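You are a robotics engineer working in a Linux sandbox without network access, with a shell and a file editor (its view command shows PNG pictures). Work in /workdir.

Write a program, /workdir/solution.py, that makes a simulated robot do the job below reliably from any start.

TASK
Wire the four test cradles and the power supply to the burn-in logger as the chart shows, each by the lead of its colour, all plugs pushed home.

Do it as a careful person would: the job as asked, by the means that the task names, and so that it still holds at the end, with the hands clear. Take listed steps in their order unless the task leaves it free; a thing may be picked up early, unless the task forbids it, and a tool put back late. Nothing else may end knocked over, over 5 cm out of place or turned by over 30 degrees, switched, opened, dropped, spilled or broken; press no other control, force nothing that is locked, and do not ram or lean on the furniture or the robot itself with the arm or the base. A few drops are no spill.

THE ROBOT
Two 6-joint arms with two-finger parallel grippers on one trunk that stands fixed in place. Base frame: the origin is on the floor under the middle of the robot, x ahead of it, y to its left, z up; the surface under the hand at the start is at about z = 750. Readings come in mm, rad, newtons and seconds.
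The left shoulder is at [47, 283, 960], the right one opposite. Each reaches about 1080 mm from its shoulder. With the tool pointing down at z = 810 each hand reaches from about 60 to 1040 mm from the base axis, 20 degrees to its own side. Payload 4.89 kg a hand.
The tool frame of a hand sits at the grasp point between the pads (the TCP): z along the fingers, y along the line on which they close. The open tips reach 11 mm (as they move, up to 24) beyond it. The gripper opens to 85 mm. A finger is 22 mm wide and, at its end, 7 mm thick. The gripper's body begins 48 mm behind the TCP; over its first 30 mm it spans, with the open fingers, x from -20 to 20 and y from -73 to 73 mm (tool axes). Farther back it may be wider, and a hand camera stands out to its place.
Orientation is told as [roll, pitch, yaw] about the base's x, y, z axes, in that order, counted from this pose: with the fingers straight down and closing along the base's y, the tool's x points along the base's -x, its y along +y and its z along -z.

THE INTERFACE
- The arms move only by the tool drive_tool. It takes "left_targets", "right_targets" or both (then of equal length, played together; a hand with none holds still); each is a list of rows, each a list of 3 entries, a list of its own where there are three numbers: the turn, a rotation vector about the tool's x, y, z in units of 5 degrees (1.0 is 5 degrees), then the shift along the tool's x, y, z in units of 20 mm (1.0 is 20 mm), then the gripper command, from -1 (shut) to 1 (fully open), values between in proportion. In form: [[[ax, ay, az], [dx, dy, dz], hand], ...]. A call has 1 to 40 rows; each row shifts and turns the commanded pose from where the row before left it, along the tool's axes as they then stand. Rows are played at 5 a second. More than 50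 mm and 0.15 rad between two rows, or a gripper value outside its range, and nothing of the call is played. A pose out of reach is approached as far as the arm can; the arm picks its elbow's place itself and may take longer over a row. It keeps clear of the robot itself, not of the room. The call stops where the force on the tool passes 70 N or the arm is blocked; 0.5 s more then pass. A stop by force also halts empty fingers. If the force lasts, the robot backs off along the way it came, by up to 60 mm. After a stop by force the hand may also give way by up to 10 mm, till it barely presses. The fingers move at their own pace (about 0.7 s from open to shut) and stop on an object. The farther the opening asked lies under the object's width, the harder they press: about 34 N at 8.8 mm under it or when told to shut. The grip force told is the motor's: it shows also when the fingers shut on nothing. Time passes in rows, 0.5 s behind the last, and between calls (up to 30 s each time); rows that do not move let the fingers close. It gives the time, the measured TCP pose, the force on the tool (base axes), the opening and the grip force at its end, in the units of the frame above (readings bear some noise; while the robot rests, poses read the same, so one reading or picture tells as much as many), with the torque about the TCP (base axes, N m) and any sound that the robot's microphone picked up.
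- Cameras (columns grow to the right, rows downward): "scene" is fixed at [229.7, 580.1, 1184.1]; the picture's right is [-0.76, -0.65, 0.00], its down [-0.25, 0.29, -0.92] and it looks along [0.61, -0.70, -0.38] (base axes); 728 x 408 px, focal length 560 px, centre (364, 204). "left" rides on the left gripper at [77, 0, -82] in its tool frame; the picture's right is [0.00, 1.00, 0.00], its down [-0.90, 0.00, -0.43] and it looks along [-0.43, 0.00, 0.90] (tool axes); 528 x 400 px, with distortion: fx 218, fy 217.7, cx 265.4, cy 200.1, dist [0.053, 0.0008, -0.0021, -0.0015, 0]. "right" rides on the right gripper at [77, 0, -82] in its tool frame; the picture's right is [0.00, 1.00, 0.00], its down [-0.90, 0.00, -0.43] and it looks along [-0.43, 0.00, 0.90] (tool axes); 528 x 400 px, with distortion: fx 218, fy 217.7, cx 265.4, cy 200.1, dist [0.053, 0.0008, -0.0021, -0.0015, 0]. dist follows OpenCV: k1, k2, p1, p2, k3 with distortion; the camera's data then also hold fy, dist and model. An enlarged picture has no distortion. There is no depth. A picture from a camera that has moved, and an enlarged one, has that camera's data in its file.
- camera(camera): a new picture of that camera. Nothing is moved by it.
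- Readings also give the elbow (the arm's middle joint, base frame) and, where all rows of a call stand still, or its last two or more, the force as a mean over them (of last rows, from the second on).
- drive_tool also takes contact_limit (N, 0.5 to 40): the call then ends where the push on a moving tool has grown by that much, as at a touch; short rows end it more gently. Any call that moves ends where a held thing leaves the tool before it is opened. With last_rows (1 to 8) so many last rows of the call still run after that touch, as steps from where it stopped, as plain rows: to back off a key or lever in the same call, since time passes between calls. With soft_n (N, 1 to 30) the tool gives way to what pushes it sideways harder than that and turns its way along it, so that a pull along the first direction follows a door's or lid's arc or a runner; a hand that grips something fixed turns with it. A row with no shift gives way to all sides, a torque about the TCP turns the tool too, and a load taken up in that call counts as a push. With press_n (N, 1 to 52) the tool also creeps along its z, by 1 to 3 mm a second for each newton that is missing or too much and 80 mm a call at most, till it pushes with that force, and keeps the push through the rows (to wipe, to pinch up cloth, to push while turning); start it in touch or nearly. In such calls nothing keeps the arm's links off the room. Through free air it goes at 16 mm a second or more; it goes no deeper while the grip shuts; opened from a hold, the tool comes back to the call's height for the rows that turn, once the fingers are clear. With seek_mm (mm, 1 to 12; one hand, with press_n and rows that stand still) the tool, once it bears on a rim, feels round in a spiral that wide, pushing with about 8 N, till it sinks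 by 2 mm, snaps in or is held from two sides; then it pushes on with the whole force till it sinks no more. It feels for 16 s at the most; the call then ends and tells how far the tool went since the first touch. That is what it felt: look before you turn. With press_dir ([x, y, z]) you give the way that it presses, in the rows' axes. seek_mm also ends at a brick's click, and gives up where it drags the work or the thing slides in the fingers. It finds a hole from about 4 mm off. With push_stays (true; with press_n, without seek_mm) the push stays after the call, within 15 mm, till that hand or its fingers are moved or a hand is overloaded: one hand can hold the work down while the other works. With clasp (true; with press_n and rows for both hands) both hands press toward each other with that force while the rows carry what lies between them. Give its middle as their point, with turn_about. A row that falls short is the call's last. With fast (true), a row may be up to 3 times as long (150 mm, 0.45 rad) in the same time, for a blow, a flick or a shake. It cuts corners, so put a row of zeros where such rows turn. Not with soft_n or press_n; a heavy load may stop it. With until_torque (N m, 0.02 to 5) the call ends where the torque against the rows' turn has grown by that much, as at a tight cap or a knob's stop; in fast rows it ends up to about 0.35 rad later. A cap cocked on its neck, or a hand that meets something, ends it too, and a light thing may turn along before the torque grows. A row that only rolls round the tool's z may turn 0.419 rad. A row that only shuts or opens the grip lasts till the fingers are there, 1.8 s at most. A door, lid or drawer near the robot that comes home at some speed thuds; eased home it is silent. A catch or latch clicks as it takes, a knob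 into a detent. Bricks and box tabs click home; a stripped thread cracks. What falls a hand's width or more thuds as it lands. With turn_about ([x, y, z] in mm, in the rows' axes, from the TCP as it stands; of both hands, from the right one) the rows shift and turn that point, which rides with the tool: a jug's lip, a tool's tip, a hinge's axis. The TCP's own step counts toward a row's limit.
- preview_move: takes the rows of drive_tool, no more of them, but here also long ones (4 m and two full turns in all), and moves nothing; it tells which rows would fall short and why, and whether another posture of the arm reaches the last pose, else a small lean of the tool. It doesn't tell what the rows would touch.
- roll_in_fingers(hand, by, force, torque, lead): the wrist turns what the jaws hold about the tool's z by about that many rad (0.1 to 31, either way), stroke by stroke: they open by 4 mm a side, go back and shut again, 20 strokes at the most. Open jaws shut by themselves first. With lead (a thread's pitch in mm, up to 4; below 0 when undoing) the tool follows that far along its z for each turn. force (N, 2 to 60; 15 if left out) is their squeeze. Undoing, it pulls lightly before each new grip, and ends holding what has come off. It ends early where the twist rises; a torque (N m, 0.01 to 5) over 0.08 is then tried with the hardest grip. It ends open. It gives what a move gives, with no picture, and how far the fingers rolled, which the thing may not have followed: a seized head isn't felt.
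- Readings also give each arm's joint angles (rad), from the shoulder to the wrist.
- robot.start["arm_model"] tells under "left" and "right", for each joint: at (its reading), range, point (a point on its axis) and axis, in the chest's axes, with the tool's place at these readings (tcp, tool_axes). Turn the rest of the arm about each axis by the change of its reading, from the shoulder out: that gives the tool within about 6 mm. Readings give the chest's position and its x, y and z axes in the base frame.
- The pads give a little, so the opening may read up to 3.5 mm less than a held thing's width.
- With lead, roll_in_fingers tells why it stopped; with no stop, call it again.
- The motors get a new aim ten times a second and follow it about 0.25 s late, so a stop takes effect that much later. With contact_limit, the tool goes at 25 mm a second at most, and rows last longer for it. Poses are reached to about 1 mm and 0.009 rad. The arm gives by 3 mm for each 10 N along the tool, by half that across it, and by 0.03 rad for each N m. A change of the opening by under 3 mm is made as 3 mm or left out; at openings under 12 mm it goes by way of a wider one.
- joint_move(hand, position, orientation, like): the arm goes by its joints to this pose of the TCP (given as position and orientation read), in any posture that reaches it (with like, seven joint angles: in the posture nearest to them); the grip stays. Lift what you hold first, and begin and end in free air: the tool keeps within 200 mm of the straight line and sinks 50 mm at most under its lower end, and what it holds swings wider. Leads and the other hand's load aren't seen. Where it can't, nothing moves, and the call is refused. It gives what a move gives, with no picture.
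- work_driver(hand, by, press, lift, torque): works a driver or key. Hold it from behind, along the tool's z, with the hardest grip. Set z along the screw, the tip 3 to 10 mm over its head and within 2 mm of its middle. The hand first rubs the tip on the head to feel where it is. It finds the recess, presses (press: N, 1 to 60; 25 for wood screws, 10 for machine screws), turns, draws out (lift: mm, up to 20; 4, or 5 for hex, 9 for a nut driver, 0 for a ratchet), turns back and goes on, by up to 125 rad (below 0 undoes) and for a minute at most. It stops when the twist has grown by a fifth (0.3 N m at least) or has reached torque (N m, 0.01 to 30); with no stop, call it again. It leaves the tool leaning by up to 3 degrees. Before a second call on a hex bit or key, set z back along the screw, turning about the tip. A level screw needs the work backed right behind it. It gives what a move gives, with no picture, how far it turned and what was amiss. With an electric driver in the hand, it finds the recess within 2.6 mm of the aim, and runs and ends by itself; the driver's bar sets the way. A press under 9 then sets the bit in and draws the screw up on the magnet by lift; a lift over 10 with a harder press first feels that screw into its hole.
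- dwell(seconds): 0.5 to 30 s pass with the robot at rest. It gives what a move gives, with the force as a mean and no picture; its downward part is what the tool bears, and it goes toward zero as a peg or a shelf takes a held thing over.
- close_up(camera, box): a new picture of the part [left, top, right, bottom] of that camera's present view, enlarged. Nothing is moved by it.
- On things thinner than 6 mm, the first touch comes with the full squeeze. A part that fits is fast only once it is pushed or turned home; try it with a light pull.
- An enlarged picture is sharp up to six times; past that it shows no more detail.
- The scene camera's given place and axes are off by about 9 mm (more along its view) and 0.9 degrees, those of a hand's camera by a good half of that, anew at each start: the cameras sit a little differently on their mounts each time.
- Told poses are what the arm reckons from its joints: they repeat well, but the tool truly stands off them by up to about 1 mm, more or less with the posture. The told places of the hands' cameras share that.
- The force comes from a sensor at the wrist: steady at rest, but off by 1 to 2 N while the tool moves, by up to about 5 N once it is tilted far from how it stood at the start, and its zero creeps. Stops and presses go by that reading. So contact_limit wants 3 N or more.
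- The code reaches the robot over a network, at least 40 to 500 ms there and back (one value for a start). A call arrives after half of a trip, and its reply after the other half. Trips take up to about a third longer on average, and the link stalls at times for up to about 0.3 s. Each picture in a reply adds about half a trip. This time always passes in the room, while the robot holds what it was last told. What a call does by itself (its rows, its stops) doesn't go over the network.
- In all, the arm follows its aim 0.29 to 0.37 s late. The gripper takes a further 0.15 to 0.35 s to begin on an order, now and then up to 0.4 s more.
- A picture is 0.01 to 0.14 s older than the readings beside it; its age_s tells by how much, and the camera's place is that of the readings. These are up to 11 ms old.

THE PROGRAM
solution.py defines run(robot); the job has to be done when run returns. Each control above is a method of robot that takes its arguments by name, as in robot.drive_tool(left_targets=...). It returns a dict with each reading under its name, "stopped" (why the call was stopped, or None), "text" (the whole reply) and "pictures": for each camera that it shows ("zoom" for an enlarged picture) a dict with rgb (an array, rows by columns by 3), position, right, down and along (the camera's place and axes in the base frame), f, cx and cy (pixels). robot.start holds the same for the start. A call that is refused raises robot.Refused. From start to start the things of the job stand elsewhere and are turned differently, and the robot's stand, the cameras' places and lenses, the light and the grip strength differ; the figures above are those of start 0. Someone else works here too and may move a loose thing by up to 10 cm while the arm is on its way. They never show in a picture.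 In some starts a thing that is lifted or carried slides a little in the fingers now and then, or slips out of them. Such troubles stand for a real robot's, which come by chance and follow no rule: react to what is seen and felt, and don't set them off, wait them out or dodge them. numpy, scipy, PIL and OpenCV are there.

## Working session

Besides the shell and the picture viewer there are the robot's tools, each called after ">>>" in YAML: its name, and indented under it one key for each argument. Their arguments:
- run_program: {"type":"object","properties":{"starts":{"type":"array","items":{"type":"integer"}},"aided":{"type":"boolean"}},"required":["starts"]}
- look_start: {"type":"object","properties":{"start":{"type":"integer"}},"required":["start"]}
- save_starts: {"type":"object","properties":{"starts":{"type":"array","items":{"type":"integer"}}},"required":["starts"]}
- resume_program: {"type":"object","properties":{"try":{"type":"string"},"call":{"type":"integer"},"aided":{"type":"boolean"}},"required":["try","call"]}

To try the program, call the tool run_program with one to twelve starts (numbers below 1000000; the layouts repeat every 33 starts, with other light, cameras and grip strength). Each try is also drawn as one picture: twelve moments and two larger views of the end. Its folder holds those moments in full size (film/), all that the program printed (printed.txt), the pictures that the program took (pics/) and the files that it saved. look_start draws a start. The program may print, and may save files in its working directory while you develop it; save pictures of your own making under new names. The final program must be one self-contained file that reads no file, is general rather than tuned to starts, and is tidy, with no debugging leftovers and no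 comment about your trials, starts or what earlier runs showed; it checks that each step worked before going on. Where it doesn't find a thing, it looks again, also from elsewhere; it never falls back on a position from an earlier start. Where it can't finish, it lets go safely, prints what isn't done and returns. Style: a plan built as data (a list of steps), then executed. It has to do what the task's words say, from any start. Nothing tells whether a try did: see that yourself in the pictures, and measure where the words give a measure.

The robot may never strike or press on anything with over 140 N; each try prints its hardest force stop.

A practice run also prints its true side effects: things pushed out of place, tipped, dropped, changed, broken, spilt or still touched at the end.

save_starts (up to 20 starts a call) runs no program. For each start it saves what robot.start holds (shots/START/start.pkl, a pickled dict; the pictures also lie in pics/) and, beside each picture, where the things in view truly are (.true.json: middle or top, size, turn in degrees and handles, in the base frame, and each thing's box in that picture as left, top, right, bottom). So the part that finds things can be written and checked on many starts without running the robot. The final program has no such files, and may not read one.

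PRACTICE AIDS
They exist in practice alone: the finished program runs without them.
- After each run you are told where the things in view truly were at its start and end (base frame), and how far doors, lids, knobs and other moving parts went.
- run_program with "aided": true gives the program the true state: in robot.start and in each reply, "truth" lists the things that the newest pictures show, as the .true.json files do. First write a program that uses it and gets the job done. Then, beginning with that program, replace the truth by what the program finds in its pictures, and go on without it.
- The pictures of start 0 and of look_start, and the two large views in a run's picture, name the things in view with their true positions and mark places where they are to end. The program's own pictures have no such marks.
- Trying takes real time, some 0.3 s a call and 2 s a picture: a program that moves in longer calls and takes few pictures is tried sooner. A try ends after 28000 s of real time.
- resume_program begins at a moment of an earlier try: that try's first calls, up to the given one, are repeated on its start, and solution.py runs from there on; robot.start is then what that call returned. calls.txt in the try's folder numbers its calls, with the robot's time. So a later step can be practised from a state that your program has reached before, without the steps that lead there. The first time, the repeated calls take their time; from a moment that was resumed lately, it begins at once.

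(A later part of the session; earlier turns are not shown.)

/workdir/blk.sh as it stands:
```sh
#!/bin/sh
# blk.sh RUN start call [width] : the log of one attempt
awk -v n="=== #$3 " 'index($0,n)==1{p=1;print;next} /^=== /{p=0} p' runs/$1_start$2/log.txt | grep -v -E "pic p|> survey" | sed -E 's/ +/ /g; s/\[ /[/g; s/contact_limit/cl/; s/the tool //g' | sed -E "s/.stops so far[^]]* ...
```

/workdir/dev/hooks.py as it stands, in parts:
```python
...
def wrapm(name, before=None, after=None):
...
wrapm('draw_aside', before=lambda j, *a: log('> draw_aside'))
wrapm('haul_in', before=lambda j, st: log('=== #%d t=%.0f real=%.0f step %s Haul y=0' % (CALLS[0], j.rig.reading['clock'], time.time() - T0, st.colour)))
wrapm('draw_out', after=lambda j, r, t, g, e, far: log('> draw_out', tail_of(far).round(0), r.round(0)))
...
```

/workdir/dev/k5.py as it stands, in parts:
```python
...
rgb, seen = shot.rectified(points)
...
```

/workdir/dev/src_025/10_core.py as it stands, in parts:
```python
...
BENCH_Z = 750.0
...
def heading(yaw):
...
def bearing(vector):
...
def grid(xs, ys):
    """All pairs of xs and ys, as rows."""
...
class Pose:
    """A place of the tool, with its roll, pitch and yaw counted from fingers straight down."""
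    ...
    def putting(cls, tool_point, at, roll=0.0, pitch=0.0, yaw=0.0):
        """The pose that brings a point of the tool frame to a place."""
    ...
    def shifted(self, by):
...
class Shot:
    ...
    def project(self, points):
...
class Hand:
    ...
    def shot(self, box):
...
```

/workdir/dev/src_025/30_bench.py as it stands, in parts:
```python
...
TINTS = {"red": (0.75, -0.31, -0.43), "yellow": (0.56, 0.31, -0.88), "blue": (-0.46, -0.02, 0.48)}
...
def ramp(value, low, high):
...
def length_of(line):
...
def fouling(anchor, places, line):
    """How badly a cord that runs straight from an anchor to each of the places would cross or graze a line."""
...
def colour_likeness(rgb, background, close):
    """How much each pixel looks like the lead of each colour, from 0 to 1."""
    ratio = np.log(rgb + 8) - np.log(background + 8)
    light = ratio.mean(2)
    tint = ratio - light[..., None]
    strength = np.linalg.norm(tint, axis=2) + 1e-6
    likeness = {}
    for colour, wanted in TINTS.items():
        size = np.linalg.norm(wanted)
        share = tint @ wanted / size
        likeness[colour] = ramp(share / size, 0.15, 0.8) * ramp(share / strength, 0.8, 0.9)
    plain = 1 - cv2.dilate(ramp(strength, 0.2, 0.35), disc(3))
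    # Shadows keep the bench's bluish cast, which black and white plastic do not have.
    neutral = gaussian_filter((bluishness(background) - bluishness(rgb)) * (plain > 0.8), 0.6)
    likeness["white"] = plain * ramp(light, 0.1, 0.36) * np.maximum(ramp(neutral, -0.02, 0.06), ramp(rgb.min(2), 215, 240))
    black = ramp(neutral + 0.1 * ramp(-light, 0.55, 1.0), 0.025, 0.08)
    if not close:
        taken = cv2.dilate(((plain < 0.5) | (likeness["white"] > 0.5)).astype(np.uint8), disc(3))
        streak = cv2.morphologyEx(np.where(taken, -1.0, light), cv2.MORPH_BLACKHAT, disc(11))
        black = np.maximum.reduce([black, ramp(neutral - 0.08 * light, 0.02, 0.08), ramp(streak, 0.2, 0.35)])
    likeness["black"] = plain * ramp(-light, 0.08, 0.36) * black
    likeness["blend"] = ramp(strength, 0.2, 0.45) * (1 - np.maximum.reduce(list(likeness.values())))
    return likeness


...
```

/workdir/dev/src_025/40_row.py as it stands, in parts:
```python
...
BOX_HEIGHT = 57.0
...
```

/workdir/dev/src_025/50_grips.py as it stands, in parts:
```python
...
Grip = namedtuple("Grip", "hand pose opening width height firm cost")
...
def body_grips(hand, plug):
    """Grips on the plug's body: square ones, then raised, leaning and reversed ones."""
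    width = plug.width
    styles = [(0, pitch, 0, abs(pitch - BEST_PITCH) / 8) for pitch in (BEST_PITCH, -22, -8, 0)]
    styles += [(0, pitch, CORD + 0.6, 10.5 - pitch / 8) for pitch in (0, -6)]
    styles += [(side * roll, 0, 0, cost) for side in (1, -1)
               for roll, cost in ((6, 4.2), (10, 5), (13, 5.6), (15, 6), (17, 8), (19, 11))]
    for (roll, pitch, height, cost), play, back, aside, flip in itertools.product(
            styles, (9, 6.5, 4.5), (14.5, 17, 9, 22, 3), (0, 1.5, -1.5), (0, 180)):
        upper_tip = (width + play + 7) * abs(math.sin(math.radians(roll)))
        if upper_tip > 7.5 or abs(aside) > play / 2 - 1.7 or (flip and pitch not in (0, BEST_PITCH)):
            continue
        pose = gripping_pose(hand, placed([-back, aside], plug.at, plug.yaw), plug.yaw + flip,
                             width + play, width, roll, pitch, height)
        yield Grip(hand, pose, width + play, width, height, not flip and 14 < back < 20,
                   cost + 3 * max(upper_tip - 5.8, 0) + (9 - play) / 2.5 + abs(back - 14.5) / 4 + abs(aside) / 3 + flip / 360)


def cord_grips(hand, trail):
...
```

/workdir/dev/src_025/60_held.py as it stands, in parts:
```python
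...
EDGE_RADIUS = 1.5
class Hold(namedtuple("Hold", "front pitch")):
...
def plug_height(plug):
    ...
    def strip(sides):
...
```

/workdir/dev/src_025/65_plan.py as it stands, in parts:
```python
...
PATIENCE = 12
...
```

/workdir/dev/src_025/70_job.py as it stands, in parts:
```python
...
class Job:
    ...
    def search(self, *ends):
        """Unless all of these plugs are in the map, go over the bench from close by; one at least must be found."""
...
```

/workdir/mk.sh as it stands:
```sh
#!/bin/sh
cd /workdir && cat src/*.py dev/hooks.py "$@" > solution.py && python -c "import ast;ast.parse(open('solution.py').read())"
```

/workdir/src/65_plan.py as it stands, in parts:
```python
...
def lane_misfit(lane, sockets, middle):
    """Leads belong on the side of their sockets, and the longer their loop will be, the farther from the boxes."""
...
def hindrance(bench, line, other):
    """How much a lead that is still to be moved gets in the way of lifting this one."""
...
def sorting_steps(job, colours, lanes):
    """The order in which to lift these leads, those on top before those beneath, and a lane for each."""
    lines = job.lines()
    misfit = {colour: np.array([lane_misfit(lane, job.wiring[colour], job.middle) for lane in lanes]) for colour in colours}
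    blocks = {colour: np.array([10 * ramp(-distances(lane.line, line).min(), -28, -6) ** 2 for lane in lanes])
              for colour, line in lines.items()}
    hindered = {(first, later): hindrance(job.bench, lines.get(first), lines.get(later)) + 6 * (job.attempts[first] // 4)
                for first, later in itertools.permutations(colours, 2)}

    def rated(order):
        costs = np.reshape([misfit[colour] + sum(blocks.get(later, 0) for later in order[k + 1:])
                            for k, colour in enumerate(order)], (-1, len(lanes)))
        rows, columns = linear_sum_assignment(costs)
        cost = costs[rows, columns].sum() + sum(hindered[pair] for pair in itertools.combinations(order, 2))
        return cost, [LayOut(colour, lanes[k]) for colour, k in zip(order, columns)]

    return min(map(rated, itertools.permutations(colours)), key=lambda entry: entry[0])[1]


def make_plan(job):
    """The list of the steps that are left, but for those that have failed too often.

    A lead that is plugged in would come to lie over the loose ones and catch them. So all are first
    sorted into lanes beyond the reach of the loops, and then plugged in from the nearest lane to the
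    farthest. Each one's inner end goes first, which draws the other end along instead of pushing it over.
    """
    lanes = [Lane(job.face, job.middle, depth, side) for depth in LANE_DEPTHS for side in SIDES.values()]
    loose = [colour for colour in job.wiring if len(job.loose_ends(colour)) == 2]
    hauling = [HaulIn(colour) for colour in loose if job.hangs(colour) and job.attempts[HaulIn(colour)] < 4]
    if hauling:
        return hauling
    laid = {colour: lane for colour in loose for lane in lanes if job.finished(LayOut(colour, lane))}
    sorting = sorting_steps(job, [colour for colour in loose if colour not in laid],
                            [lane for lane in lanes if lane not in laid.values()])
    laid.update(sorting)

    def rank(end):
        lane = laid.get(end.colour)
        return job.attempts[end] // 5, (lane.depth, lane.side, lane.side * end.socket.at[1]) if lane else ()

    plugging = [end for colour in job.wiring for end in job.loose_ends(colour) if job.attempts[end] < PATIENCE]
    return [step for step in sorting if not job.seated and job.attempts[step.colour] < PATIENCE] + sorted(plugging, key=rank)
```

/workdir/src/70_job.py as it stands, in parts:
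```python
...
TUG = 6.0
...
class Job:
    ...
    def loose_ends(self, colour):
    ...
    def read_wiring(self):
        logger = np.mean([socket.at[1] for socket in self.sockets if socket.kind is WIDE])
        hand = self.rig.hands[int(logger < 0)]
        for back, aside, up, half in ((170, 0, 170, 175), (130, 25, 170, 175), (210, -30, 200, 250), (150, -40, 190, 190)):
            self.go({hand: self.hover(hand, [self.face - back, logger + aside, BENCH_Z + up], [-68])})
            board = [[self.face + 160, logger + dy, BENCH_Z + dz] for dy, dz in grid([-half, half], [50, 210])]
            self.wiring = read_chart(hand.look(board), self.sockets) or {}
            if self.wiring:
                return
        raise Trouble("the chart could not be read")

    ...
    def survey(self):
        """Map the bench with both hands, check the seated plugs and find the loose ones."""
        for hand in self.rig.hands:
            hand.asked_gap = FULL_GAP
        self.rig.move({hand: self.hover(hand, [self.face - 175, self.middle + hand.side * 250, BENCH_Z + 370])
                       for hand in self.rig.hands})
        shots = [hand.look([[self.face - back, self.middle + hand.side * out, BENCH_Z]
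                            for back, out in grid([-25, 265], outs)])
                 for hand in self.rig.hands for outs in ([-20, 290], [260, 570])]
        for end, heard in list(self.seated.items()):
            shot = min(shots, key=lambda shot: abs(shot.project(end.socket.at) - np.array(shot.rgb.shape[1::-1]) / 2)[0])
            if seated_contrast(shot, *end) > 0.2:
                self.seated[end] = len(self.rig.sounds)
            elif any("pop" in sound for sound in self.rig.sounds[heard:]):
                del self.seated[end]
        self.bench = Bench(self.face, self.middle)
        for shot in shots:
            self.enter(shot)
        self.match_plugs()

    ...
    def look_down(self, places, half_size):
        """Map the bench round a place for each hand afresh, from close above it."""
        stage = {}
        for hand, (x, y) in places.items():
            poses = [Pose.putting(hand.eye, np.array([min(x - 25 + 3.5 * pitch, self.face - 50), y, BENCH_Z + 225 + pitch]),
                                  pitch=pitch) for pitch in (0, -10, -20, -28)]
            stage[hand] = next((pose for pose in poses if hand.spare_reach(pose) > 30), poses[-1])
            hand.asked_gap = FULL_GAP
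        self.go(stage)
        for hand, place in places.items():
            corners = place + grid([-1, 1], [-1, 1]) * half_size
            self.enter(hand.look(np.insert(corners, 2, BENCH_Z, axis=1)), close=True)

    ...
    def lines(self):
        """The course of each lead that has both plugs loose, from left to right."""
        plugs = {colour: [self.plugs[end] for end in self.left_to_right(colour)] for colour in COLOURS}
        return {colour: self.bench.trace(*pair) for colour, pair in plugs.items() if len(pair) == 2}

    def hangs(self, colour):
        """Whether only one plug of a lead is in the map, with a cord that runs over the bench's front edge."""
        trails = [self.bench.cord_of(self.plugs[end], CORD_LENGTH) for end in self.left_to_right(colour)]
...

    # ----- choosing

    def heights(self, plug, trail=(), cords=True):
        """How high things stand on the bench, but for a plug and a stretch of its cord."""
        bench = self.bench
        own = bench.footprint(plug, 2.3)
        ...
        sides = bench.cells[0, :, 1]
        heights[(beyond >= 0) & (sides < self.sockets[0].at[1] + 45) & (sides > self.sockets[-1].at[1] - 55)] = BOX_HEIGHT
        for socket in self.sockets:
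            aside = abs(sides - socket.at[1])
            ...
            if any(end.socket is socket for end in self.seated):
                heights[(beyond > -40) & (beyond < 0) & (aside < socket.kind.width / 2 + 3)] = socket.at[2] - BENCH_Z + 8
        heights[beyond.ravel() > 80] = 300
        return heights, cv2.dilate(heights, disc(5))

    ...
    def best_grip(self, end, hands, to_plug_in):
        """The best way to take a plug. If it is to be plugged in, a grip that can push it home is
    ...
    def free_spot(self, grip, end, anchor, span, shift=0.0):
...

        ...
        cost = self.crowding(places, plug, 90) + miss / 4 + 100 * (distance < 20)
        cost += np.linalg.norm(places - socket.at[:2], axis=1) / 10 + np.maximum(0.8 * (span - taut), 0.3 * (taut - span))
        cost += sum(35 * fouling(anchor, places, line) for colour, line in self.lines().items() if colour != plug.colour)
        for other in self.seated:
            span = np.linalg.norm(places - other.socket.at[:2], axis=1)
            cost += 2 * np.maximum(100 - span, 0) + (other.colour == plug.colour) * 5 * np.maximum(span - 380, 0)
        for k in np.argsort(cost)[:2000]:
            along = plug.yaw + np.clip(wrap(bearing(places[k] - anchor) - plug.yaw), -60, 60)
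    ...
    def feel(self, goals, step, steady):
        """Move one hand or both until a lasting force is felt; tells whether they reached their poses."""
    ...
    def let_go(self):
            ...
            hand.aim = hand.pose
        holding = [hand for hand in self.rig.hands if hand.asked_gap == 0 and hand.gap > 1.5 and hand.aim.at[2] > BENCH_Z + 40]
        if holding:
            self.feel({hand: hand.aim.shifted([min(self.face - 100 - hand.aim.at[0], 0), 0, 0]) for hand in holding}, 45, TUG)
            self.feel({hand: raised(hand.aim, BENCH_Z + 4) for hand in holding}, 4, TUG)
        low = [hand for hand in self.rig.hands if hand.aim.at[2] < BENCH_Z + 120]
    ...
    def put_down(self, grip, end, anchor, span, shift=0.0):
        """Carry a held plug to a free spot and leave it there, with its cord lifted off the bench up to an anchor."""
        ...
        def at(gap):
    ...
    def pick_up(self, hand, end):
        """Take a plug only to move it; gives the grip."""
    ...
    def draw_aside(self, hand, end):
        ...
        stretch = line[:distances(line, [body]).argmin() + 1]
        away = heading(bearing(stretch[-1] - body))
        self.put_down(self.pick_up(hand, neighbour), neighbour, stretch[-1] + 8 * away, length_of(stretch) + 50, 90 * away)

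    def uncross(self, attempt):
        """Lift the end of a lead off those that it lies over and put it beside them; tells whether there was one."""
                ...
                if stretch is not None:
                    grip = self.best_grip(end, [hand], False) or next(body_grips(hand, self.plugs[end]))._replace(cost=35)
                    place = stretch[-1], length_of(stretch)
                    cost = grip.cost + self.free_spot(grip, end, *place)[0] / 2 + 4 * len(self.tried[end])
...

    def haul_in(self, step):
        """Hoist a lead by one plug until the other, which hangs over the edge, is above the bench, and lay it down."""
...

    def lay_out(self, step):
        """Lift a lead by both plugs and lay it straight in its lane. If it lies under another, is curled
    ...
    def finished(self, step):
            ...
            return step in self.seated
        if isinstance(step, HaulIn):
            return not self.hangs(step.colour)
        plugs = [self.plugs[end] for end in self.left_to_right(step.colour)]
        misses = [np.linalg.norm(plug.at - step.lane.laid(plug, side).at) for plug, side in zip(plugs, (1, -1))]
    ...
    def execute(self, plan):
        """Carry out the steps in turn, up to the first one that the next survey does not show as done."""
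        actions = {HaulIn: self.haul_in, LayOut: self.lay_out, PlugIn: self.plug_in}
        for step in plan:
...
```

```bash
cd /workdir; cp -r src dev/src_026; python - <<'EOF'
p='src/70_job.py'; s=open(p).read()
a=s.index("    def haul_in"); b=s.index("    def lay_out"); s=s[:a]+s[b:]
a=s.index("    def hangs"); b=s.index("    # ----- choosing"); s=s[:a]+s[b:]
s=s.replace('''        if isinstance(step, HaulIn):
            return not self.hangs(step.colour)
''','').replace("HaulIn: self.haul_in, ","")
open(p,'w').write(s)
p='dev/hooks.py'; s=open(p).read()
s='\n'.join(l for l in s.split('\n') if not l.startswith("wrapm('haul_in'"))
open(p,'w').write(s)
EOF
cp dev/src_025/65_plan.py src/65_plan.py; grep -n -i "haul\|hangs\|BENCH_DEPTH\|search" src/*.py; cat src/20_calib.py src/40_row.py src/60_held.py
```

```text
# ------------------------------------------------------------------------------- camera calibration

# Edges of a finger pad: both ends as (x, y beyond the inner face, z behind the tip), the way out of
# the pad's face, and whether the picture grows brighter (1), darker (-1) or either (0) that way.
PAD_EDGES = [
    ((11.0, 1.47, 5.0), (11.0, 1.47, 34.0), (0, -1, 0), -1),
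    ((11.0, 6.53, 12.0), (11.0, 6.53, 28.0), (0, 1, 0), -1),
    ((11.0, 2.5, 37.19), (11.0, 5.5, 37.19), (0, 0, -1), -1),
    ((11.0, 1.0, 3.15), (11.0, 5.5, 3.15), (0, 0, 1), 0),
    ((5.0, -0.15, 0.0), (-5.0, -0.15, 0.0), (0, 0, 1), 1),
    ((-10.65, -0.15, 6.0), (-10.65, -0.15, 33.0), (-1, 0, 0), 1),
]


class PadOutline:
    """Points along the edges of both pads, to be matched with one picture of them."""

    def __init__(self, picture, gap):
        self.shot = Shot(picture, CAMERA_EYE, CAMERA_AXES)
        self.grey = gaussian_filter(self.shot.rgb.mean(2), 1.0)
        rows = []
        for side, (first, last, out, sign) in itertools.product((1, -1), PAD_EDGES):
            mirror = np.array([1, side, 1])
            ends = (np.array([first, last]) * [1, 1, -1] + [0, gap / 2, finger_length(gap)]) * mirror
            rows += [(*point, *(ends[1] - ends[0]) / 20, *out * mirror, sign)
                     for point in np.linspace(*ends, 12)]
        self.points, self.along, self.out, self.sign = np.split(np.array(rows), [3, 6, 9], 1)

    def pixels(self, mount, points):
        self.shot.eye, self.shot.axes = mounted(mount)
        return self.shot.project(points)

    def normals(self, mount):
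        at = self.pixels(mount, self.points)
        normal = (self.pixels(mount, self.points + self.along) - at)[:, ::-1] * [1, -1]
        normal /= np.linalg.norm(normal, axis=1, keepdims=True)
        outward = self.pixels(mount, self.points + self.out) - at
        return at, normal * np.sign((normal * outward).sum(1, keepdims=True))

    def contrast(self, shifts):
        """How well the outline lies on edges of the picture for each shift of the camera."""
        _, normal = self.normals(np.zeros(6))
        light = np.log(self.grey + 10)
        slope = np.dstack([gaussian_filter(light, 2.0, order=order) for order in ((0, 1), (1, 0))])
        at = self.pixels(np.zeros(6), self.points - shifts[:, None]).astype(np.float32)
        rise = (cv2.remap(slope, at, None, cv2.INTER_LINEAR) * normal).sum(2)
        sign = self.sign.ravel()
        return np.clip(np.where(sign == 0, abs(rise), rise * sign), -0.05, 0.06).sum(1)

    def match(self, mount, reach):
        """Find the edge next to each point; gives the distances to them as a function of the mount."""
        at, normal = self.normals(mount)
        offsets = np.arange(-reach - 1, reach + 1.01, 0.5)
        line = at[:, None] + normal[:, None] * offsets[:, None]
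        profile = map_coordinates(self.grey, [line[..., 1], line[..., 0]], order=1, mode="nearest")
        rise = profile[:, 2:] - profile[:, :-2]
        rise = np.where(self.sign == 0, abs(rise), rise * self.sign)
        best = 1 + rise[:, 1:-1].argmax(1)
        before, peak, after = (rise[np.arange(len(at)), best + k] for k in (-1, 0, 1))
        fine = np.clip(0.5 * (before - after) / np.minimum(before - 2 * peak + after, -1e-6), -1, 1)
        edge = at + normal * (offsets[best + 1] + 0.5 * fine)[:, None]
        found = (peak > 2.5) & self.shot.shows(at)
        return lambda trial: ((self.pixels(trial, self.points) - edge) * normal).sum(1)[found]


def mounted(mount):
    """The camera's place and axes in the tool frame for a shift (mm) and a turn (degrees)."""
    return CAMERA_EYE + mount[:3], CAMERA_AXES @ Rotation.from_rotvec(mount[3:], degrees=True).as_matrix()


def fit_mount(outlines):
    """The camera's mount that fits the pads best, and the share of their points that it explains."""
    across = np.arange(-11.0, 11.1)
    shifts = np.array(list(itertools.product(across, across, np.arange(-24.0, 24.1, 2.0)))) @ CAMERA_AXES.T
    mount = np.append(shifts[sum(outline.contrast(shifts) for outline in outlines).argmax()], np.zeros(3))
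    for reach in (7, 4, 2.5):
        matches = [outline.match(mount, reach) for outline in outlines]
        fit = least_squares(lambda trial: np.concatenate([match(trial) for match in matches]),
                            mount, loss="cauchy", f_scale=0.5, max_nfev=15)
        mount = fit.x
    return mount, (abs(fit.fun) < 0.7).sum() / sum(len(outline.points) for outline in outlines)


def calibrate_cameras(rig):
    """Find how each camera sits on its hand, with the fingers held against a plain background."""
    waiting = list(rig.hands)
    for x, y, pitch in ((450, 350, 22), (430, 300, 32), (520, 300, 5), (480, 240, 15)):
        outlines = {hand: [] for hand in waiting}
        for gap, box in ((FULL_GAP, (75, 170, 455, 400)), (45.0, (135, 185, 395, 380))):
            for hand in waiting:
                hand.asked_gap = gap
            rig.move({hand: Pose([x, hand.side * y, 1020], pitch=pitch) for hand in waiting})
            rig.drive({hand: hand.still(4) for hand in waiting})
            for hand in waiting:
                outlines[hand].append(PadOutline(hand.picture(box), hand.gap))
        for hand, views in outlines.items():
            mount, share = fit_mount(views)
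            if share > 0.6 and np.linalg.norm(mount[3:]) < 2.5:
                hand.eye, hand.eye_axes = mounted(mount)
                waiting.remove(hand)
        if not waiting:
            return
    raise Trouble("the hand cameras could not be calibrated")


# ---------------------------------------------------------------------------- sockets and the chart

SOCKET_COUNTS = {WIDE: 4, NARROW: 4, ROUND: 2}
SOCKET_PLAY = 1.4
BOX_HEIGHT = 57.0
SWATCH_COLUMNS = (180, 300)

# One socket in one shot: where it meets the boxes' front plane, and the label under it.
Sighting = namedtuple("Sighting", "hand eye at kind label")


class Socket:
    """A socket with its label and its place as each arm reckons it."""

    def __init__(self, kind, label, places):
        self.kind, self.label, self.places = kind, label, places
        self.at = np.mean(list(places.values()), 0)

    def place(self, hand):
        return self.places.get(hand, self.at)


def ink(grey, size):
    """How much darker each pixel is than the ground round it, from 0 to 1."""
    grey = gaussian_filter(grey, 0.7)
    return 1 - grey / np.maximum(cv2.morphologyEx(grey, cv2.MORPH_CLOSE, np.ones((size, size))), 1)


def patches(mask):
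    """The connected parts of a mask, each as (its mask, left, top, width, height, area)."""
    count, labels, stats, _ = cv2.connectedComponentsWithStats(mask.astype(np.uint8))
    return [(labels == k, *stats[k]) for k in range(1, count) if stats[k, 4] > 12]


def glyph(darkness):
    """A printed character, cut out and scaled so that its size and weight do not matter."""
    rows, columns = np.nonzero(darkness > 0.5 * darkness.max())
    cut = darkness[rows.min():rows.max() + 1, columns.min():columns.max() + 1]
    cut = gaussian_filter(cv2.resize(cut, (16, 20), interpolation=cv2.INTER_LINEAR), 0.8).ravel()
    return (cut - cut.mean()) / (np.linalg.norm(cut - cut.mean()) + 1e-6)


def supply_front(shot):
    """The middle of the yellow power supply's lower front edge, or None."""
    cells = np.indices((250, 700)).transpose(1, 2, 0) * 2.0 + [600, -700]
    points = np.dstack([cells, np.full(cells.shape[:2], BENCH_Z)])
    rgb, seen = shot.rectified(points)
    yellow = seen & (bluishness(rgb) < -0.55) & (rgb[..., 1] > 0.65 * rgb[..., 0])
    yellow = cv2.morphologyEx(yellow.astype(np.uint8), cv2.MORPH_OPEN, np.ones((1, 3)))
    yellow = cv2.morphologyEx(yellow, cv2.MORPH_CLOSE, np.ones((5, 21)))
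    found = patches(cv2.morphologyEx(yellow, cv2.MORPH_OPEN, np.ones((21, 21))))
    if not found:
        return None
    box = cells[max(found, key=lambda patch: patch[5])[0]]
    front = box[box[:, 0] < box[:, 0].min() + 7]
    return np.array([front[:, 0].min() - 2, front[:, 1].mean()])


def sight_sockets(hand, shot, face):
    """The sockets that a shot shows on the front plane."""
    cell = 1 / 3
    heights, sides = np.meshgrid(np.arange(BENCH_Z + BOX_HEIGHT, BENCH_Z, -cell),
                                 shot.eye[1] + np.arange(160, -160, -cell), indexing="ij")
    points = np.dstack([np.full(sides.shape, face), sides, heights])
    rgb, seen = shot.rectified(points)
    darkness = ink(rgb.max(2), 33) * (cv2.erode(seen.astype(np.uint8), np.ones((1, 31))) > 0)
    sightings = []
    for mask, left, top, width, height, area in patches(darkness > 0.35):
        size = np.array([width, height]) * cell - SOCKET_PLAY
        kind = min(KINDS, key=lambda kind: abs(size - kind[4:]).sum())
        under = darkness[top + height + 9:top + height + 90, max(left + width // 2 - 30, 0):left + width // 2 + 30]
        if (abs(size - kind[4:]).max() < 1.8 and area > 0.7 * width * height
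                and (under > 0.35).sum() * cell ** 2 > 40):
            weight = cv2.dilate(mask.astype(np.uint8), disc(5)) * ramp(darkness / darkness[mask].mean(), 0.3, 0.8)
            at = np.tensordot(weight, points, 2) / weight.sum()
            sightings.append(Sighting(hand, shot.eye, at, kind, glyph(under)))
    return sightings


def triangulate(groups):
    """The places of sockets that lie on one level line across the bench, from their sightings."""
    def misses(values):
        out = []
        for side, group in zip(values[2:], groups):
            for seen in group:
                ray = seen.at - seen.eye
                out.append(np.cross([values[0], side, values[1]] - seen.eye, ray / np.linalg.norm(ray)))
        return np.ravel(out)

    first = groups[0][0].at
    values = least_squares(misses, [first[0], first[2], *(group[0].at[1] for group in groups)],
                           loss="soft_l1", f_scale=0.5).x
    return [np.array([values[0], side, values[1]]) for side in values[2:]]


def gather_sockets(sightings):
    """Sockets from left to right, each from the sightings that agree on it."""
    level = np.median([seen.at[2] for seen in sightings])
    groups = []
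    for seen in sorted(sightings, key=lambda seen: -seen.at[1]):
        if abs(seen.at[2] - level) < 8:
            if not groups or groups[-1][-1].at[1] - seen.at[1] > 15:
                groups.append([])
            groups[-1].append(seen)
    places = [{} for _ in groups]
    for hand in {seen.hand for group in groups for seen in group}:
        own = {k: [seen for seen in group if seen.hand is hand] for k, group in enumerate(groups)}
        own = {k: group for k, group in own.items() if group}
        if any(len(group) > 1 for group in own.values()):
            for k, place in zip(own, triangulate(list(own.values()))):
                places[k][hand] = place
    return [Socket(max(KINDS, key=[seen.kind for seen in group].count),
                   np.mean([seen.label for seen in group], 0), place)
            for group, place in zip(groups, places) if place]


def straightened_chart(shot):
    """The chart, with its column of swatches made upright and put at SWATCH_COLUMNS; or None."""
    rgb = np.ascontiguousarray(shot.rgb[::-1, ::-1])
    smooth = cv2.GaussianBlur(rgb, (0, 0), 0.8)
    vivid = (smooth.min(2) < 0.6 * smooth.max(2) - 8).astype(np.uint8)
    bars = [(mask, left, width) for mask, left, _, width, height, area
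            in patches(cv2.morphologyEx(vivid, cv2.MORPH_CLOSE, np.ones((1, 91))))
            if width > 40 and 3 < width / height < 10 and area > 0.6 * width * height]
    swatches = max(([mask for mask, start, length in bars if abs(start - left) + abs(length - width) < 0.3 * width]
                    for _, left, width in bars), key=len, default=[])
    if len(swatches) < 2:
        return None
    mask = np.any(swatches, 0)
    rows = np.nonzero(mask.sum(1) > 40)[0]
    left, right = (np.polyval(theilslopes(ends, rows)[:2], np.arange(len(rgb)))[:, None]
                   for ends in (mask[rows].argmax(1), mask.shape[1] - mask[rows, ::-1].argmax(1)))
    first, last = SWATCH_COLUMNS
    columns = left + (right - left) * (np.arange(first + last) - first) / (last - first)
    pixels = np.dstack([columns, np.indices(columns.shape)[0]]).astype(np.float32)
    chart = cv2.remap(rgb, pixels, None, cv2.INTER_LINEAR, borderMode=cv2.BORDER_REPLICATE)
    return (chart + 8) / (np.median(chart[rows, first - 9:first - 4], (0, 1)) + 8)


def chart_lines(chart):
    """The chart's lines: the colour of each one's swatch and the characters that end its two texts."""
    first, last = SWATCH_COLUMNS
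    darkness = ink(chart.mean(2), 25)
    darkness /= np.percentile(darkness[chart[:, first + 5].min(1) < 0.5, last + 10:last + 100], 95)
    letters = sorted(patches(darkness > 0.5), key=lambda patch: patch[1])
    lines = []
    for source, left, top, width, height, _ in letters:
        band = slice(top, top + height)
        gaps = darkness[band, np.r_[first - 12:first - 3, last + 4:last + 13]].max(0) < 0.5
        if not (first - 28 < left + width < first - 9 and 6 < height < 30 and gaps.sum() > 10):
            continue
        target, edge = None, last + 10
        for mask, start, high, length, tall, _ in letters:
            if last + 6 < start < edge + 13 and top < high + tall / 2 < top + height + 2 and 0.5 < tall / height < 1.5:
                target, edge = mask, start + length
        if edge > last + 60:
            swatch = np.median(chart[band, first + 3:first + 12], (0, 1))
            lines.append((np.log(swatch), *(glyph(darkness * cv2.dilate(mask.astype(np.uint8), disc(3)))
                                            for mask in (source, target))))
    return lines


def read_chart(shot, sockets):
    """The two sockets that each colour of lead is to join, or None if the chart cannot be read."""
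    chart = straightened_chart(shot)
    lines = [] if chart is None else chart_lines(chart)
    if len(lines) != len(COLOURS):
        return None
    swatches, sources, inputs = (np.array(column) for column in zip(*lines))
    inks = np.vstack([np.array(list(TINTS.values())) - 0.45, np.zeros(3), np.full(3, -1.2)])
    colours = [COLOURS[k] for k in linear_sum_assignment(np.linalg.norm(swatches[:, None] - inks, axis=2))[1]]
    wiring = {colour: [] for colour in colours}
    for kind, characters in ((NARROW, sources), (WIDE, inputs)):
        choice = [socket for socket in sockets if socket.kind is kind]
        match = characters @ np.array([socket.label for socket in choice]).T
        for line, k in zip(*linear_sum_assignment(-match)):
            if match[line, k] < 0.45:
                return None
            wiring[colours[line]].append(choice[k])
    if sorted(map(len, wiring.values())) != [0, 2, 2, 2, 2]:
        return None
    supply = [socket for socket in sockets if socket.kind is ROUND]
    return {colour: ends or supply for colour, ends in wiring.items()}
# -------------------------------------------------------------------------- the plug in the fingers

EDGE_RADIUS = 1.5


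class Hold(namedtuple("Hold", "front pitch")):
    """The middle of the plug's front face in the tool frame, and the tool's pitch that keeps it level."""

    def pose(self, at, yaw=0.0):
        return Pose.putting(self.front, at, pitch=self.pitch, yaw=yaw)

    def points(self, offsets):
        """Points given from the front face (ahead, to the left, up), in the tool frame."""
        return self.front + np.asarray(offsets) @ turn(pitch=self.pitch) @ TOOL_DOWN

    def slid(self, up, tilt):
        """The hold after the plug has risen between the pads and tipped its nose up."""
        pivot = self.points([-14, 0, up])
        tipped = Hold(pivot, self.pitch + tilt)
        return tipped._replace(front=tipped.points([14, 0, 0]))


def plug_height(plug):
    return PLUG_HEIGHT + plug.kind.width - plug.width


def held_width(hand, plug):
    """The plug's breadth between the fingers, which tells whether it is held flat or on its edge."""
    return PLUG_HEIGHT if hand.gap < PLUG_HEIGHT + 1 else plug.kind.width


def expected_hold(pose, plug, bench_z=BENCH_Z):
    """How a plug that lies on the bench comes to sit in fingers that close at this pose."""
    front = (np.append(plug.at, bench_z + plug_height(plug) / 2) - pose.at) @ pose.axes
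    across = np.append(heading(pose.angles[2] + 90), 0.0) @ pose.axes
    return Hold(front - across * front[1] / across[1], pose.angles[1])


def standing_out(rgb, colour):
    """A measure that is higher on a lead of this colour than on the grey things behind it."""
    light = np.log(rgb + 10)
    if colour in TINTS:
        return np.clip((light - light.mean(-1, keepdims=True)) @ TINTS[colour] / np.sum(np.square(TINTS[colour])), 0, 0.7)
    return light.mean(-1) * (1 if colour == "white" else -1)


def outline_rows(shot, plug, hold):
    """The picture's rows that bound a held plug's body, at its rear and at its front."""
    corners = grid([-EDGE_RADIUS, EDGE_RADIUS - plug.kind.length], np.array([-1, 1]) * (plug_height(plug) / 2 - EDGE_RADIUS))
    points = hold.points(np.insert(corners, 1, 0, axis=1))
    rows, rim = shot.project(points)[:, 1], EDGE_RADIUS * shot.f / ((points - shot.eye) @ shot.axes[:, 2])
    return (rows - rim).min(), (rows + rim).max()


def seen_hold(hand, plug, hold):
    """The hold that fits the plug's outline in a picture of the fingers, starting from an expected one."""
    shot = Shot(hand.picture([198, 190, 330, 290]), hand.eye, hand.eye_axes)
    layer = gaussian_filter(standing_out(shot.rgb, plug.colour), 1.0)
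    rows = np.arange(len(layer), dtype=float)
    ends = hold.points([[0, 0, 0], [-plug.kind.length, 0, 0]])
    middle = np.polyval(np.polyfit(*shot.project(ends).T[::-1], 1), rows)
    scale = shot.f / ((ends.mean(0) - shot.eye) @ shot.axes[:, 2])

    def edges(offsets, sign):
        columns = middle[:, None] + scale * offsets
        values = map_coordinates(layer, np.broadcast_arrays(rows[:, None], columns), order=1, mode="nearest")
        rise = np.pad(np.median(sign * (values[6:] - values[:-6]), 1), 3)
        return 19 * gaussian_filter(np.clip(rise, 0, 0.2) * (rise == maximum_filter(rise, 9)), 1.5)

    shoulder = np.linspace(max(plug.width / 2 - 3.5, 3.2), plug.width / 2 - 1.2, 5)
    rear = (edges(shoulder, 1) + edges(-shoulder, 1)) / 2
    front = edges(np.linspace(-1, 1, 15) * (plug.width / 2 - 1.5), -1)

    def fit(slide):
        first, last = outline_rows(shot, plug, hold.slid(*slide))
        return (math.sqrt(np.interp(first, rows, rear)) + math.sqrt(np.interp(last, rows, front))
                - abs(slide) @ [0.06, 0.02])

    return hold.slid(*max(grid(np.arange(-5, 11, 0.25), np.arange(-40, 21, 1.0)), key=fit))


def seated_contrast(shot, colour, socket):
    """How clearly a shot shows a plug of this colour standing in a socket."""
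    half = socket.kind.width / 2
    along = np.linspace(-socket.kind.length + 4, -4, 9)

    def strip(sides):
        points = socket.at + np.insert(grid(along, sides), 2, PLUG_HEIGHT / 2, axis=1)
        return np.median(standing_out(shot.rectified(points[None])[0], colour))

    return max(strip(shift + np.linspace(-1, 1, 3) * (half - 3))
               - max(strip([shift + side * (half + 9)]) for side in (1, -1)) for shift in range(-4, 5, 2))
```

```bash
cd /workdir; cat src/*.py > /tmp/final.py; python - <<'EOF'
import ast,re,collections
s=open('/tmp/final.py').read(); t=ast.parse(s)
names=[n.name for n in ast.walk(t) if isinstance(n,(ast.FunctionDef,ast.ClassDef))]
names+=[x.id for n in t.body if isinstance(n,ast.Assign) for tt in n.targets for x in ast.walk(tt) if isinstance(x,ast.Name)]
names+=[(a.asname or a.name) for n in t.body if isinstance(n,(ast.Import,ast.ImportFrom)) for a in n.names]
names+=list({x.attr for x in ast.walk(t) if isinstance(x,ast.Attribute) and isinstance(x.ctx,ast.Store)})
print('used once:',[n for n in names if len(re.findall(r'\b'+re.escape(n)+r'\b',s))<2])
for f in ast.walk(t):
    if isinstance(f,ast.FunctionDef):
        st={x.id for x in ast.walk(f) if isinstance(x,ast.Name) and isinstance(x.ctx,ast.Store)}|{a.arg for a in f.args.args}
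        ld={x.id for x in ast.walk(f) if isinstance(x,ast.Name) and isinstance(x.ctx,ast.Load)}
        u=st-ld-{'_','self'}
        if u: print(f.name,u)
L=s.split('\n'); print(len(L),'lines; >120:',sum(len(l)>120 for l in L),'max',max(map(len,L)))
for i,l in enumerate(L,1):
    if len(l)>120: print(i,len(l),l.strip()[:70])
print([ (i,l) for i,l in enumerate(L,1) if re.search(r'open\(|truth|pickle|time\.|imwrite',l)])
EOF
```

```text
used once: ['run']
1696 lines; >120: 18 max 127
465 123 likeness["white"] = plain * ramp(light, 0.1, 0.36) * np.maximum(ramp(n
876 126 cost + 3 * max(upper_tip - 5.8, 0) + (9 - play) / 2.5 + abs(back - 14.
946 122 return np.clip((light - light.mean(-1, keepdims=True)) @ TINTS[colour]
952 125 corners = grid([-EDGE_RADIUS, EDGE_RADIUS - plug.kind.length], np.arra
1041 124 misfit = {colour: np.array([lane_misfit(lane, job.wiring[colour], job.
1044 121 hindered = {(first, later): hindrance(job.bench, lines.get(first), lin
1076 125 return [step for step in sorting if not job.seated and job.attempts[st
1160 123 for back, aside, up, half in ((170, 0, 170, 175), (130, 25, 170, 175),
1186 121 shot = min(shots, key=lambda shot: abs(shot.project(end.socket.at) - n
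1211 124 poses = [Pose.putting(hand.eye, np.array([min(x - 25 + 3.5 * pitch, se
1280 122 heights[(beyond >= 0) & (sides < self.sockets[0].at[1] + 45) & (sides 
1286 121 heights[(beyond > -40) & (beyond < 0) & (aside < socket.kind.width / 2
1350 122 cost += np.linalg.norm(places - socket.at[:2], axis=1) / 10 + np.maxim
1351 121 cost += sum(35 * fouling(anchor, places, line) for colour, line in sel
1451 127 holding = [hand for hand in self.rig.hands if hand.asked_gap == 0 and 
1453 126 self.feel({hand: hand.aim.shifted([min(self.face - 100 - hand.aim.at[0
1579 123 self.put_down(self.pick_up(hand, neighbour), neighbour, stretch[-1] + 
1589 122 grip = self.best_grip(end, [hand], False) or next(body_grips(hand, sel
[]
```

```bash
cd /workdir; grep -l "BUG\|Traceback" runs/02[0-6]_*/log.txt; echo ---; grep -c "held up" runs/02[0-6]_*/log.txt | grep -v ":0"; echo ---; ./blk.sh 026 252 345 230 | head -30; ./blk.sh 026 252 263 230 | head -40
```

```text
---
runs/025_start252/log.txt:8
runs/026_start252/log.txt:8
---
=== #345 t=783 real=1143 step red lay y=-351 depth 140
 #346 789.5 l 10 [792.8, -237.4, 918.6] [-0.1 -25.9 0. ] F [-0.7, -0.2, -0.3] gap 85.2 0.0 ['left hand out of reach, approached as far as the arm can: row 10 (row 10: joint 3 at its end (1 is at the shoulder); short by 39.0 mm and
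 #346 789.5 r 10 [801.5, -644.1, 891.2] [0.2 -0.1 -0.1] F [-0.1, -0.8, 0.1] gap 85.2 0.0 ['left hand out of reach, approached as far as the arm can: row 10 (row 10: joint 3 at its end (1 is at the shoulder); short by 39.0 mm and 0
 #347 791.7 l 5 [779.1, -260.0, 907.5] [-0.1 -28. 0. ] F [-0.5, -0.5, -1.5] gap 85.2 0.0 ['left hand out of reach, approached as far as the arm can: row 5 (row 5: joint 3 at its end (1 is at the shoulder); short by 20.0 mm and 0.0
 #347 791.7 r 5 [801.9, -643.6, 891.2] [-0.2 0.4 -0.1] F [-0.8, -0.2, -0.2] gap 85.2 0.2 ['left hand out of reach, approached as far as the arm can: row 5 (row 5: joint 3 at its end (1 is at the shoulder); short by 20.0 mm and 0.0
!!! do: an arm was held up on its way
 #348 794.6 l 9 [803.7, 122.5, 1035.9] [-0.1 -0.1 -0.3] F [0.3, -0.1, -0.5] gap 85.2 0.2 
 #348 794.6 r 9 [798.2, -373.6, 1036.9] [-0.1 -0.2 -0.1] F [-0.4, -0.6, 0.0] gap 85.2 0.0 
> make_plan red>R140 white>R236 blue>L190 | 
=== #263 t=615 real=945 step red lay y=-351 depth 140
 #264 622.2 l 8 [806.1, -202.5, 908.1] [0.2 -28. 0.3] F [-0.3, 0.5, -0.2] gap 85.2 0.0 
 #264 622.2 r 8 [804.2, -633.0, 891.6] [-0.1 -0.3 0.1] F [-0.3, -0.6, -0.1] gap 85.2 0.1 
> close n-red(827,-187,76|0.89)
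> close w-red(757,-649,-98|0.93)
> best (0.3s) None
> best (0.1s) right shift w17 open26.0 [758.9 -631. 775.5] [0. -8. -98.] h0 cost 8.9
 #267 628.8 l 15 [431.8, 340.4, 1038.5] [-0.1 0. 0. ] F [0.0, -0.4, 0.4] gap 85.2 0.1 
 #268 631.0 r 1 [803.9, -633.9, 891.5] [-0.1 -0.3 0.1] F [0.0, -0.6, -0.4] gap 85.2 0.1 
> close w-red(757,-649,-97|0.93)
> best (0.1s) right shift w17 open26.0 [759.3 -631.2 775.5] [0. -8. -97.] h0 cost 8.9
> grip right shift w17 open26.0 [759.3 -631.2 775.5] [0. -8. -97.] h0 cost 8.9
 #270 635.7 r 15 [758.1, -631.0, 796.3] [0. -7.9 -97.1] F [-0.6, -0.1, 0.4] gap 26.0 0.1 
 #271 637.3 r 1 [759.0, -630.3, 781.9] [0. -7.9 -97.1] F [-0.3, -0.3, 0.9] gap 26.0 0.1 {'cl': 6.0} 
 #272 639.1 r 4 [758.4, -630.7, 775.6] [0. -7.8 -97.1] F [-0.3, 0.6, 0.6] gap 26.0 0.2 {'cl': 6.0} 
 #273 641.1 r 2 [759.0, -631.2, 776.0] [-0.1 -8. -97. ] F [1.0, -0.2, 2.6] gap 16.8 33.6 
> took 16.8 [-14.7 0. 23.8]
 #274 644.5 r 2 [758.4, -631.1, 831.7] [-0.2 -8. -97. ] F [-1.1, -0.7, -0.3] gap 16.8 34.2 {'cl': 6.0} 
 #275 654.0 r 5 [768.6, -573.7, 1033.7] [-0.2 -8.1 -98. ] F [0.0, -0.5, -0.5] gap 16.8 34.3 {'cl': 6.0} 
> draw_out [819. -221.] [812. -270.]
> spot (0.2s) red cost 93 [783. -630. 776.] [0. -8. -94.] anchor [812. -270.] span 415
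 #276 655.3 r 1 [768.7, -573.7, 1033.8] [-0.1 -8.1 -98. ] F [-0.4, -0.7, -0.5] gap 16.8 33.7 {'cl': 6.0} 
 #277 658.0 r 1 [790.8, -540.0, 1022.8] [-0.1 -8. -94.7] F [-0.3, -1.0, -0.2] gap 16.8 34.3 {'cl': 6.0} 
 #278 667.5 r 5 [783.5, -630.6, 832.5] [-0.1 -8. -94.7] F [-0.4, -0.8, 0.7] gap 16.8 34.2 {'cl': 6.0} 
 #279 670.4 r 2 [784.0, -630.0, 786.0] [-0.1 -8. -94.2] F [-0.6, -0.9, 0.4] gap 16.8 33.4 {'cl': 6.0} 
 #280 672.2 r 4 [783.7, -630.7, 776.1] [-0.1 -8. -94.2] F [-0.5, -0.7, 0.1] gap 16.8 33.7 {'cl': 6.0} 
 #281 674.1 r 2 [783.7, -630.6, 776.1] [-0.1 -8. -94.2] F [-0.7, -0.9, 0.4] gap 22.8 0.1 
 #282 676.1 r 1 [783.3, -630.6, 801.0] [-0.1 -8. -94.2] F [-0.4, -0.6, 0.2] gap 22.8 0.1 {'cl': 8} 
 #283 677.5 r 2 [782.8, -630.0, 871.2] [-0.1 -8. -94.2] F [-0.4, -0.4, -0.3] gap 22.8 0.0 
> put_down None [85.2, 22.8]
 #284 681.1 l 13 [804.0, 122.2, 1035.3] [0. 0. 0.] F [0.2, -0.2, 0.0] gap 85.2 0.1 
 #284 681.1 r 13 [798.9, -372.9, 1036.3] [0.1 -0.3 -0.2] F [-0.3, -1.6, -0.3] gap 85.2 0.0 
> make_plan red>R140 white>R236 blue>L190 | 
```

```bash
cd /workdir; cat src/*.py > /tmp/before.py; python - <<'EOF'
import glob
R=[
('''    likeness["white"] = plain * ramp(light, 0.1, 0.36) * np.maximum(ramp(neutral, -0.02, 0.06), ramp(rgb.min(2), 215, 240))
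''','''    white = np.maximum(ramp(neutral, -0.02, 0.06), ramp(rgb.min(2), 215, 240))
    likeness["white"] = plain * ramp(light, 0.1, 0.36) * white
'''),
('''        yield Grip(hand, pose, width + play, width, height, not flip and 14 < back < 20,
                   cost + 3 * max(upper_tip - 5.8, 0) + (9 - play) / 2.5 + abs(back - 14.5) / 4 + abs(aside) / 3 + flip / 360)
''','''        yield Grip(hand, pose, width + play, width, height, not flip and 14 < back < 20,
                   cost + 3 * max(upper_tip - 5.8, 0) + (9 - play) / 2.5
                   + abs(back - 14.5) / 4 + abs(aside) / 3 + flip / 360)
'''),
('''        return np.clip((light - light.mean(-1, keepdims=True)) @ TINTS[colour] / np.sum(np.square(TINTS[colour])), 0, 0.7)
''','''        tint = light - light.mean(-1, keepdims=True)
        return np.clip(tint @ TINTS[colour] / np.sum(np.square(TINTS[colour])), 0, 0.7)
'''),
('''    corners = grid([-EDGE_RADIUS, EDGE_RADIUS - plug.kind.length], np.array([-1, 1]) * (plug_height(plug) / 2 - EDGE_RADIUS))
''','''    corners = grid([-EDGE_RADIUS, EDGE_RADIUS - plug.kind.length],
                   np.array([-1, 1]) * (plug_height(plug) / 2 - EDGE_RADIUS))
'''),
('''    misfit = {colour: np.array([lane_misfit(lane, job.wiring[colour], job.middle) for lane in lanes]) for colour in colours}
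''','''    misfit = {colour: np.array([lane_misfit(lane, job.wiring[colour], job.middle) for lane in lanes])
              for colour in colours}
'''),
('''    hindered = {(first, later): hindrance(job.bench, lines.get(first), lines.get(later)) + 6 * (job.attempts[first] // 4)
                for first, later in itertools.permutations(colours, 2)}
''','''    hindered = {(first, later): hindrance(job.bench, lines.get(first), lines.get(later))
                + 6 * (job.attempts[first] // 4) for first, later in itertools.permutations(colours, 2)}
'''),
('''    plugging = [end for colour in job.wiring for end in job.loose_ends(colour) if job.attempts[end] < PATIENCE]
    return [step for step in sorting if not job.seated and job.attempts[step.colour] < PATIENCE] + sorted(plugging, key=rank)
''','''    laying = [step for step in sorting if not job.seated and job.attempts[step.colour] < PATIENCE]
    plugging = [end for colour in job.wiring for end in job.loose_ends(colour) if job.attempts[end] < PATIENCE]
    return laying + sorted(plugging, key=rank)
'''),
('''        for back, aside, up, half in ((170, 0, 170, 175), (130, 25, 170, 175), (210, -30, 200, 250), (150, -40, 190, 190)):
''','''        views = (170, 0, 170, 175), (130, 25, 170, 175), (210, -30, 200, 250), (150, -40, 190, 190)
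        for back, aside, up, half in views:
'''),
('''            shot = min(shots, key=lambda shot: abs(shot.project(end.socket.at) - np.array(shot.rgb.shape[1::-1]) / 2)[0])
''','''            shot = min(shots, key=lambda shot: abs(shot.project(end.socket.at)[0] - shot.rgb.shape[1] / 2))
'''),
('''            poses = [Pose.putting(hand.eye, np.array([min(x - 25 + 3.5 * pitch, self.face - 50), y, BENCH_Z + 225 + pitch]),
                                  pitch=pitch) for pitch in (0, -10, -20, -28)]
''','''            eyes = {pitch: np.array([min(x - 25 + 3.5 * pitch, self.face - 50), y, BENCH_Z + 225 + pitch])
                    for pitch in (0, -10, -20, -28)}
            poses = [Pose.putting(hand.eye, eye, pitch=pitch) for pitch, eye in eyes.items()]
'''),
('''        heights[(beyond >= 0) & (sides < self.sockets[0].at[1] + 45) & (sides > self.sockets[-1].at[1] - 55)] = BOX_HEIGHT
''','''        row = (sides < self.sockets[0].at[1] + 45) & (sides > self.sockets[-1].at[1] - 55)
        heights[(beyond >= 0) & row] = BOX_HEIGHT
'''),
('''                heights[(beyond > -40) & (beyond < 0) & (aside < socket.kind.width / 2 + 3)] = socket.at[2] - BENCH_Z + 8
''','''                plugged = (beyond > -40) & (beyond < 0) & (aside < socket.kind.width / 2 + 3)
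                heights[plugged] = socket.at[2] - BENCH_Z + 8
'''),
('''        cost += np.linalg.norm(places - socket.at[:2], axis=1) / 10 + np.maximum(0.8 * (span - taut), 0.3 * (taut - span))
        cost += sum(35 * fouling(anchor, places, line) for colour, line in self.lines().items() if colour != plug.colour)
        for other in self.seated:
            span = np.linalg.norm(places - other.socket.at[:2], axis=1)
            cost += 2 * np.maximum(100 - span, 0) + (other.colour == plug.colour) * 5 * np.maximum(span - 380, 0)
''','''        cost += np.linalg.norm(places - socket.at[:2], axis=1) / 10
        cost += np.maximum(0.8 * (span - taut), 0.3 * (taut - span))
        cost += sum(35 * fouling(anchor, places, line)
                    for colour, line in self.lines().items() if colour != plug.colour)
        for other in self.seated:
            away = np.linalg.norm(places - other.socket.at[:2], axis=1)
            cost += 2 * np.maximum(100 - away, 0) + (other.colour == plug.colour) * 5 * np.maximum(away - 380, 0)
'''),
('''        holding = [hand for hand in self.rig.hands if hand.asked_gap == 0 and hand.gap > 1.5 and hand.aim.at[2] > BENCH_Z + 40]
''','''        holding = [hand for hand in self.rig.hands
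                   if hand.asked_gap == 0 and hand.gap > 1.5 and hand.aim.at[2] > BENCH_Z + 40]
'''),
('''            self.feel({hand: hand.aim.shifted([min(self.face - 100 - hand.aim.at[0], 0), 0, 0]) for hand in holding}, 45, TUG)
''','''            back = {hand: hand.aim.shifted([min(self.face - 100 - hand.aim.at[0], 0), 0, 0]) for hand in holding}
            self.feel(back, 45, TUG)
'''),
('''        away = heading(bearing(stretch[-1] - body))
        self.put_down(self.pick_up(hand, neighbour), neighbour, stretch[-1] + 8 * away, length_of(stretch) + 50, 90 * away)
''','''        away = heading(bearing(stretch[-1] - body))
        grip = self.pick_up(hand, neighbour)
        self.put_down(grip, neighbour, stretch[-1] + 8 * away, length_of(stretch) + 50, 90 * away)
'''),
('''                    grip = self.best_grip(end, [hand], False) or next(body_grips(hand, self.plugs[end]))._replace(cost=35)
''','''                    blocked = next(body_grips(hand, self.plugs[end]))._replace(cost=35)
                    grip = self.best_grip(end, [hand], False) or blocked
'''),
]
F={p:open(p).read() for p in sorted(glob.glob('src/*.py'))}
for a,b in R:
    hit=[p for p in F if a in F[p]]; assert len(hit)==1 and F[hit[0]].count(a)==1,a
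    F[hit[0]]=F[hit[0]].replace(a,b)
for p,s in F.items():
    s=s.strip('\n')+('\n' if p.endswith('70_job.py') else '\n\n\n'); open(p,'w').write(s)
EOF
cat src/*.py > /tmp/final.py; awk 'length>120' /tmp/final.py | wc -l; python - <<'EOF'
import re
s=open('/tmp/final.py').read(); print(len(re.findall(r'\n{4,}',s)), [m for m in re.findall(r'(\n*)# -{10,}',s) if m!='\n\n\n'])
EOF
sed -n 183,204p src/70_job.py; diff /tmp/before.py /tmp/final.py | grep -c '^[<>]'
```

```text
0
0 []
            own |= bench.near([at for at, _ in trail], CORD / 2 + 2.3)
        loose = np.zeros(own.shape, np.float32)
        for colour, likeness in bench.likeness.items():
            there = gaussian_filter(likeness, 0.8) > 0.5
            height = np.full(own.shape, CORD)
            across = there & bench.footprint(plug, -1.5)
            if colour != plug.colour and colour in COLOURS and across.sum() > 20:
                height[bench.near(bench.cells[across].mean(0), 25)] = PLUG_HEIGHT + CORD
            for end in self.seated:
                if end.colour == colour:
                    away = np.linalg.norm(bench.cells - end.socket.at[:2] + [36, 0], axis=2)
                    height = np.maximum(height, 44 * ramp(-away, -100, -15))
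            loose = np.maximum(loose, height * there * cords)
        thick = cv2.morphologyEx((~own & (loose > 0)).astype(np.uint8), cv2.MORPH_OPEN, disc(9))
        loose = np.maximum(loose, thick * PLUG_HEIGHT)
        for other in self.plugs.values():
            if other.colour != plug.colour:
                loose = np.maximum(loose, bench.footprint(other, 0) * PLUG_HEIGHT)
        heights = np.pad(loose * ~own, ((0, 220), (0, 0))).astype(np.float32)
        beyond = bench.corner[0] + np.arange(len(heights))[:, None] - self.face
        sides = bench.cells[0, :, 1]
        row = (sides < self.sockets[0].at[1] + 45) & (sides > self.sockets[-1].at[1] - 55)
62
```

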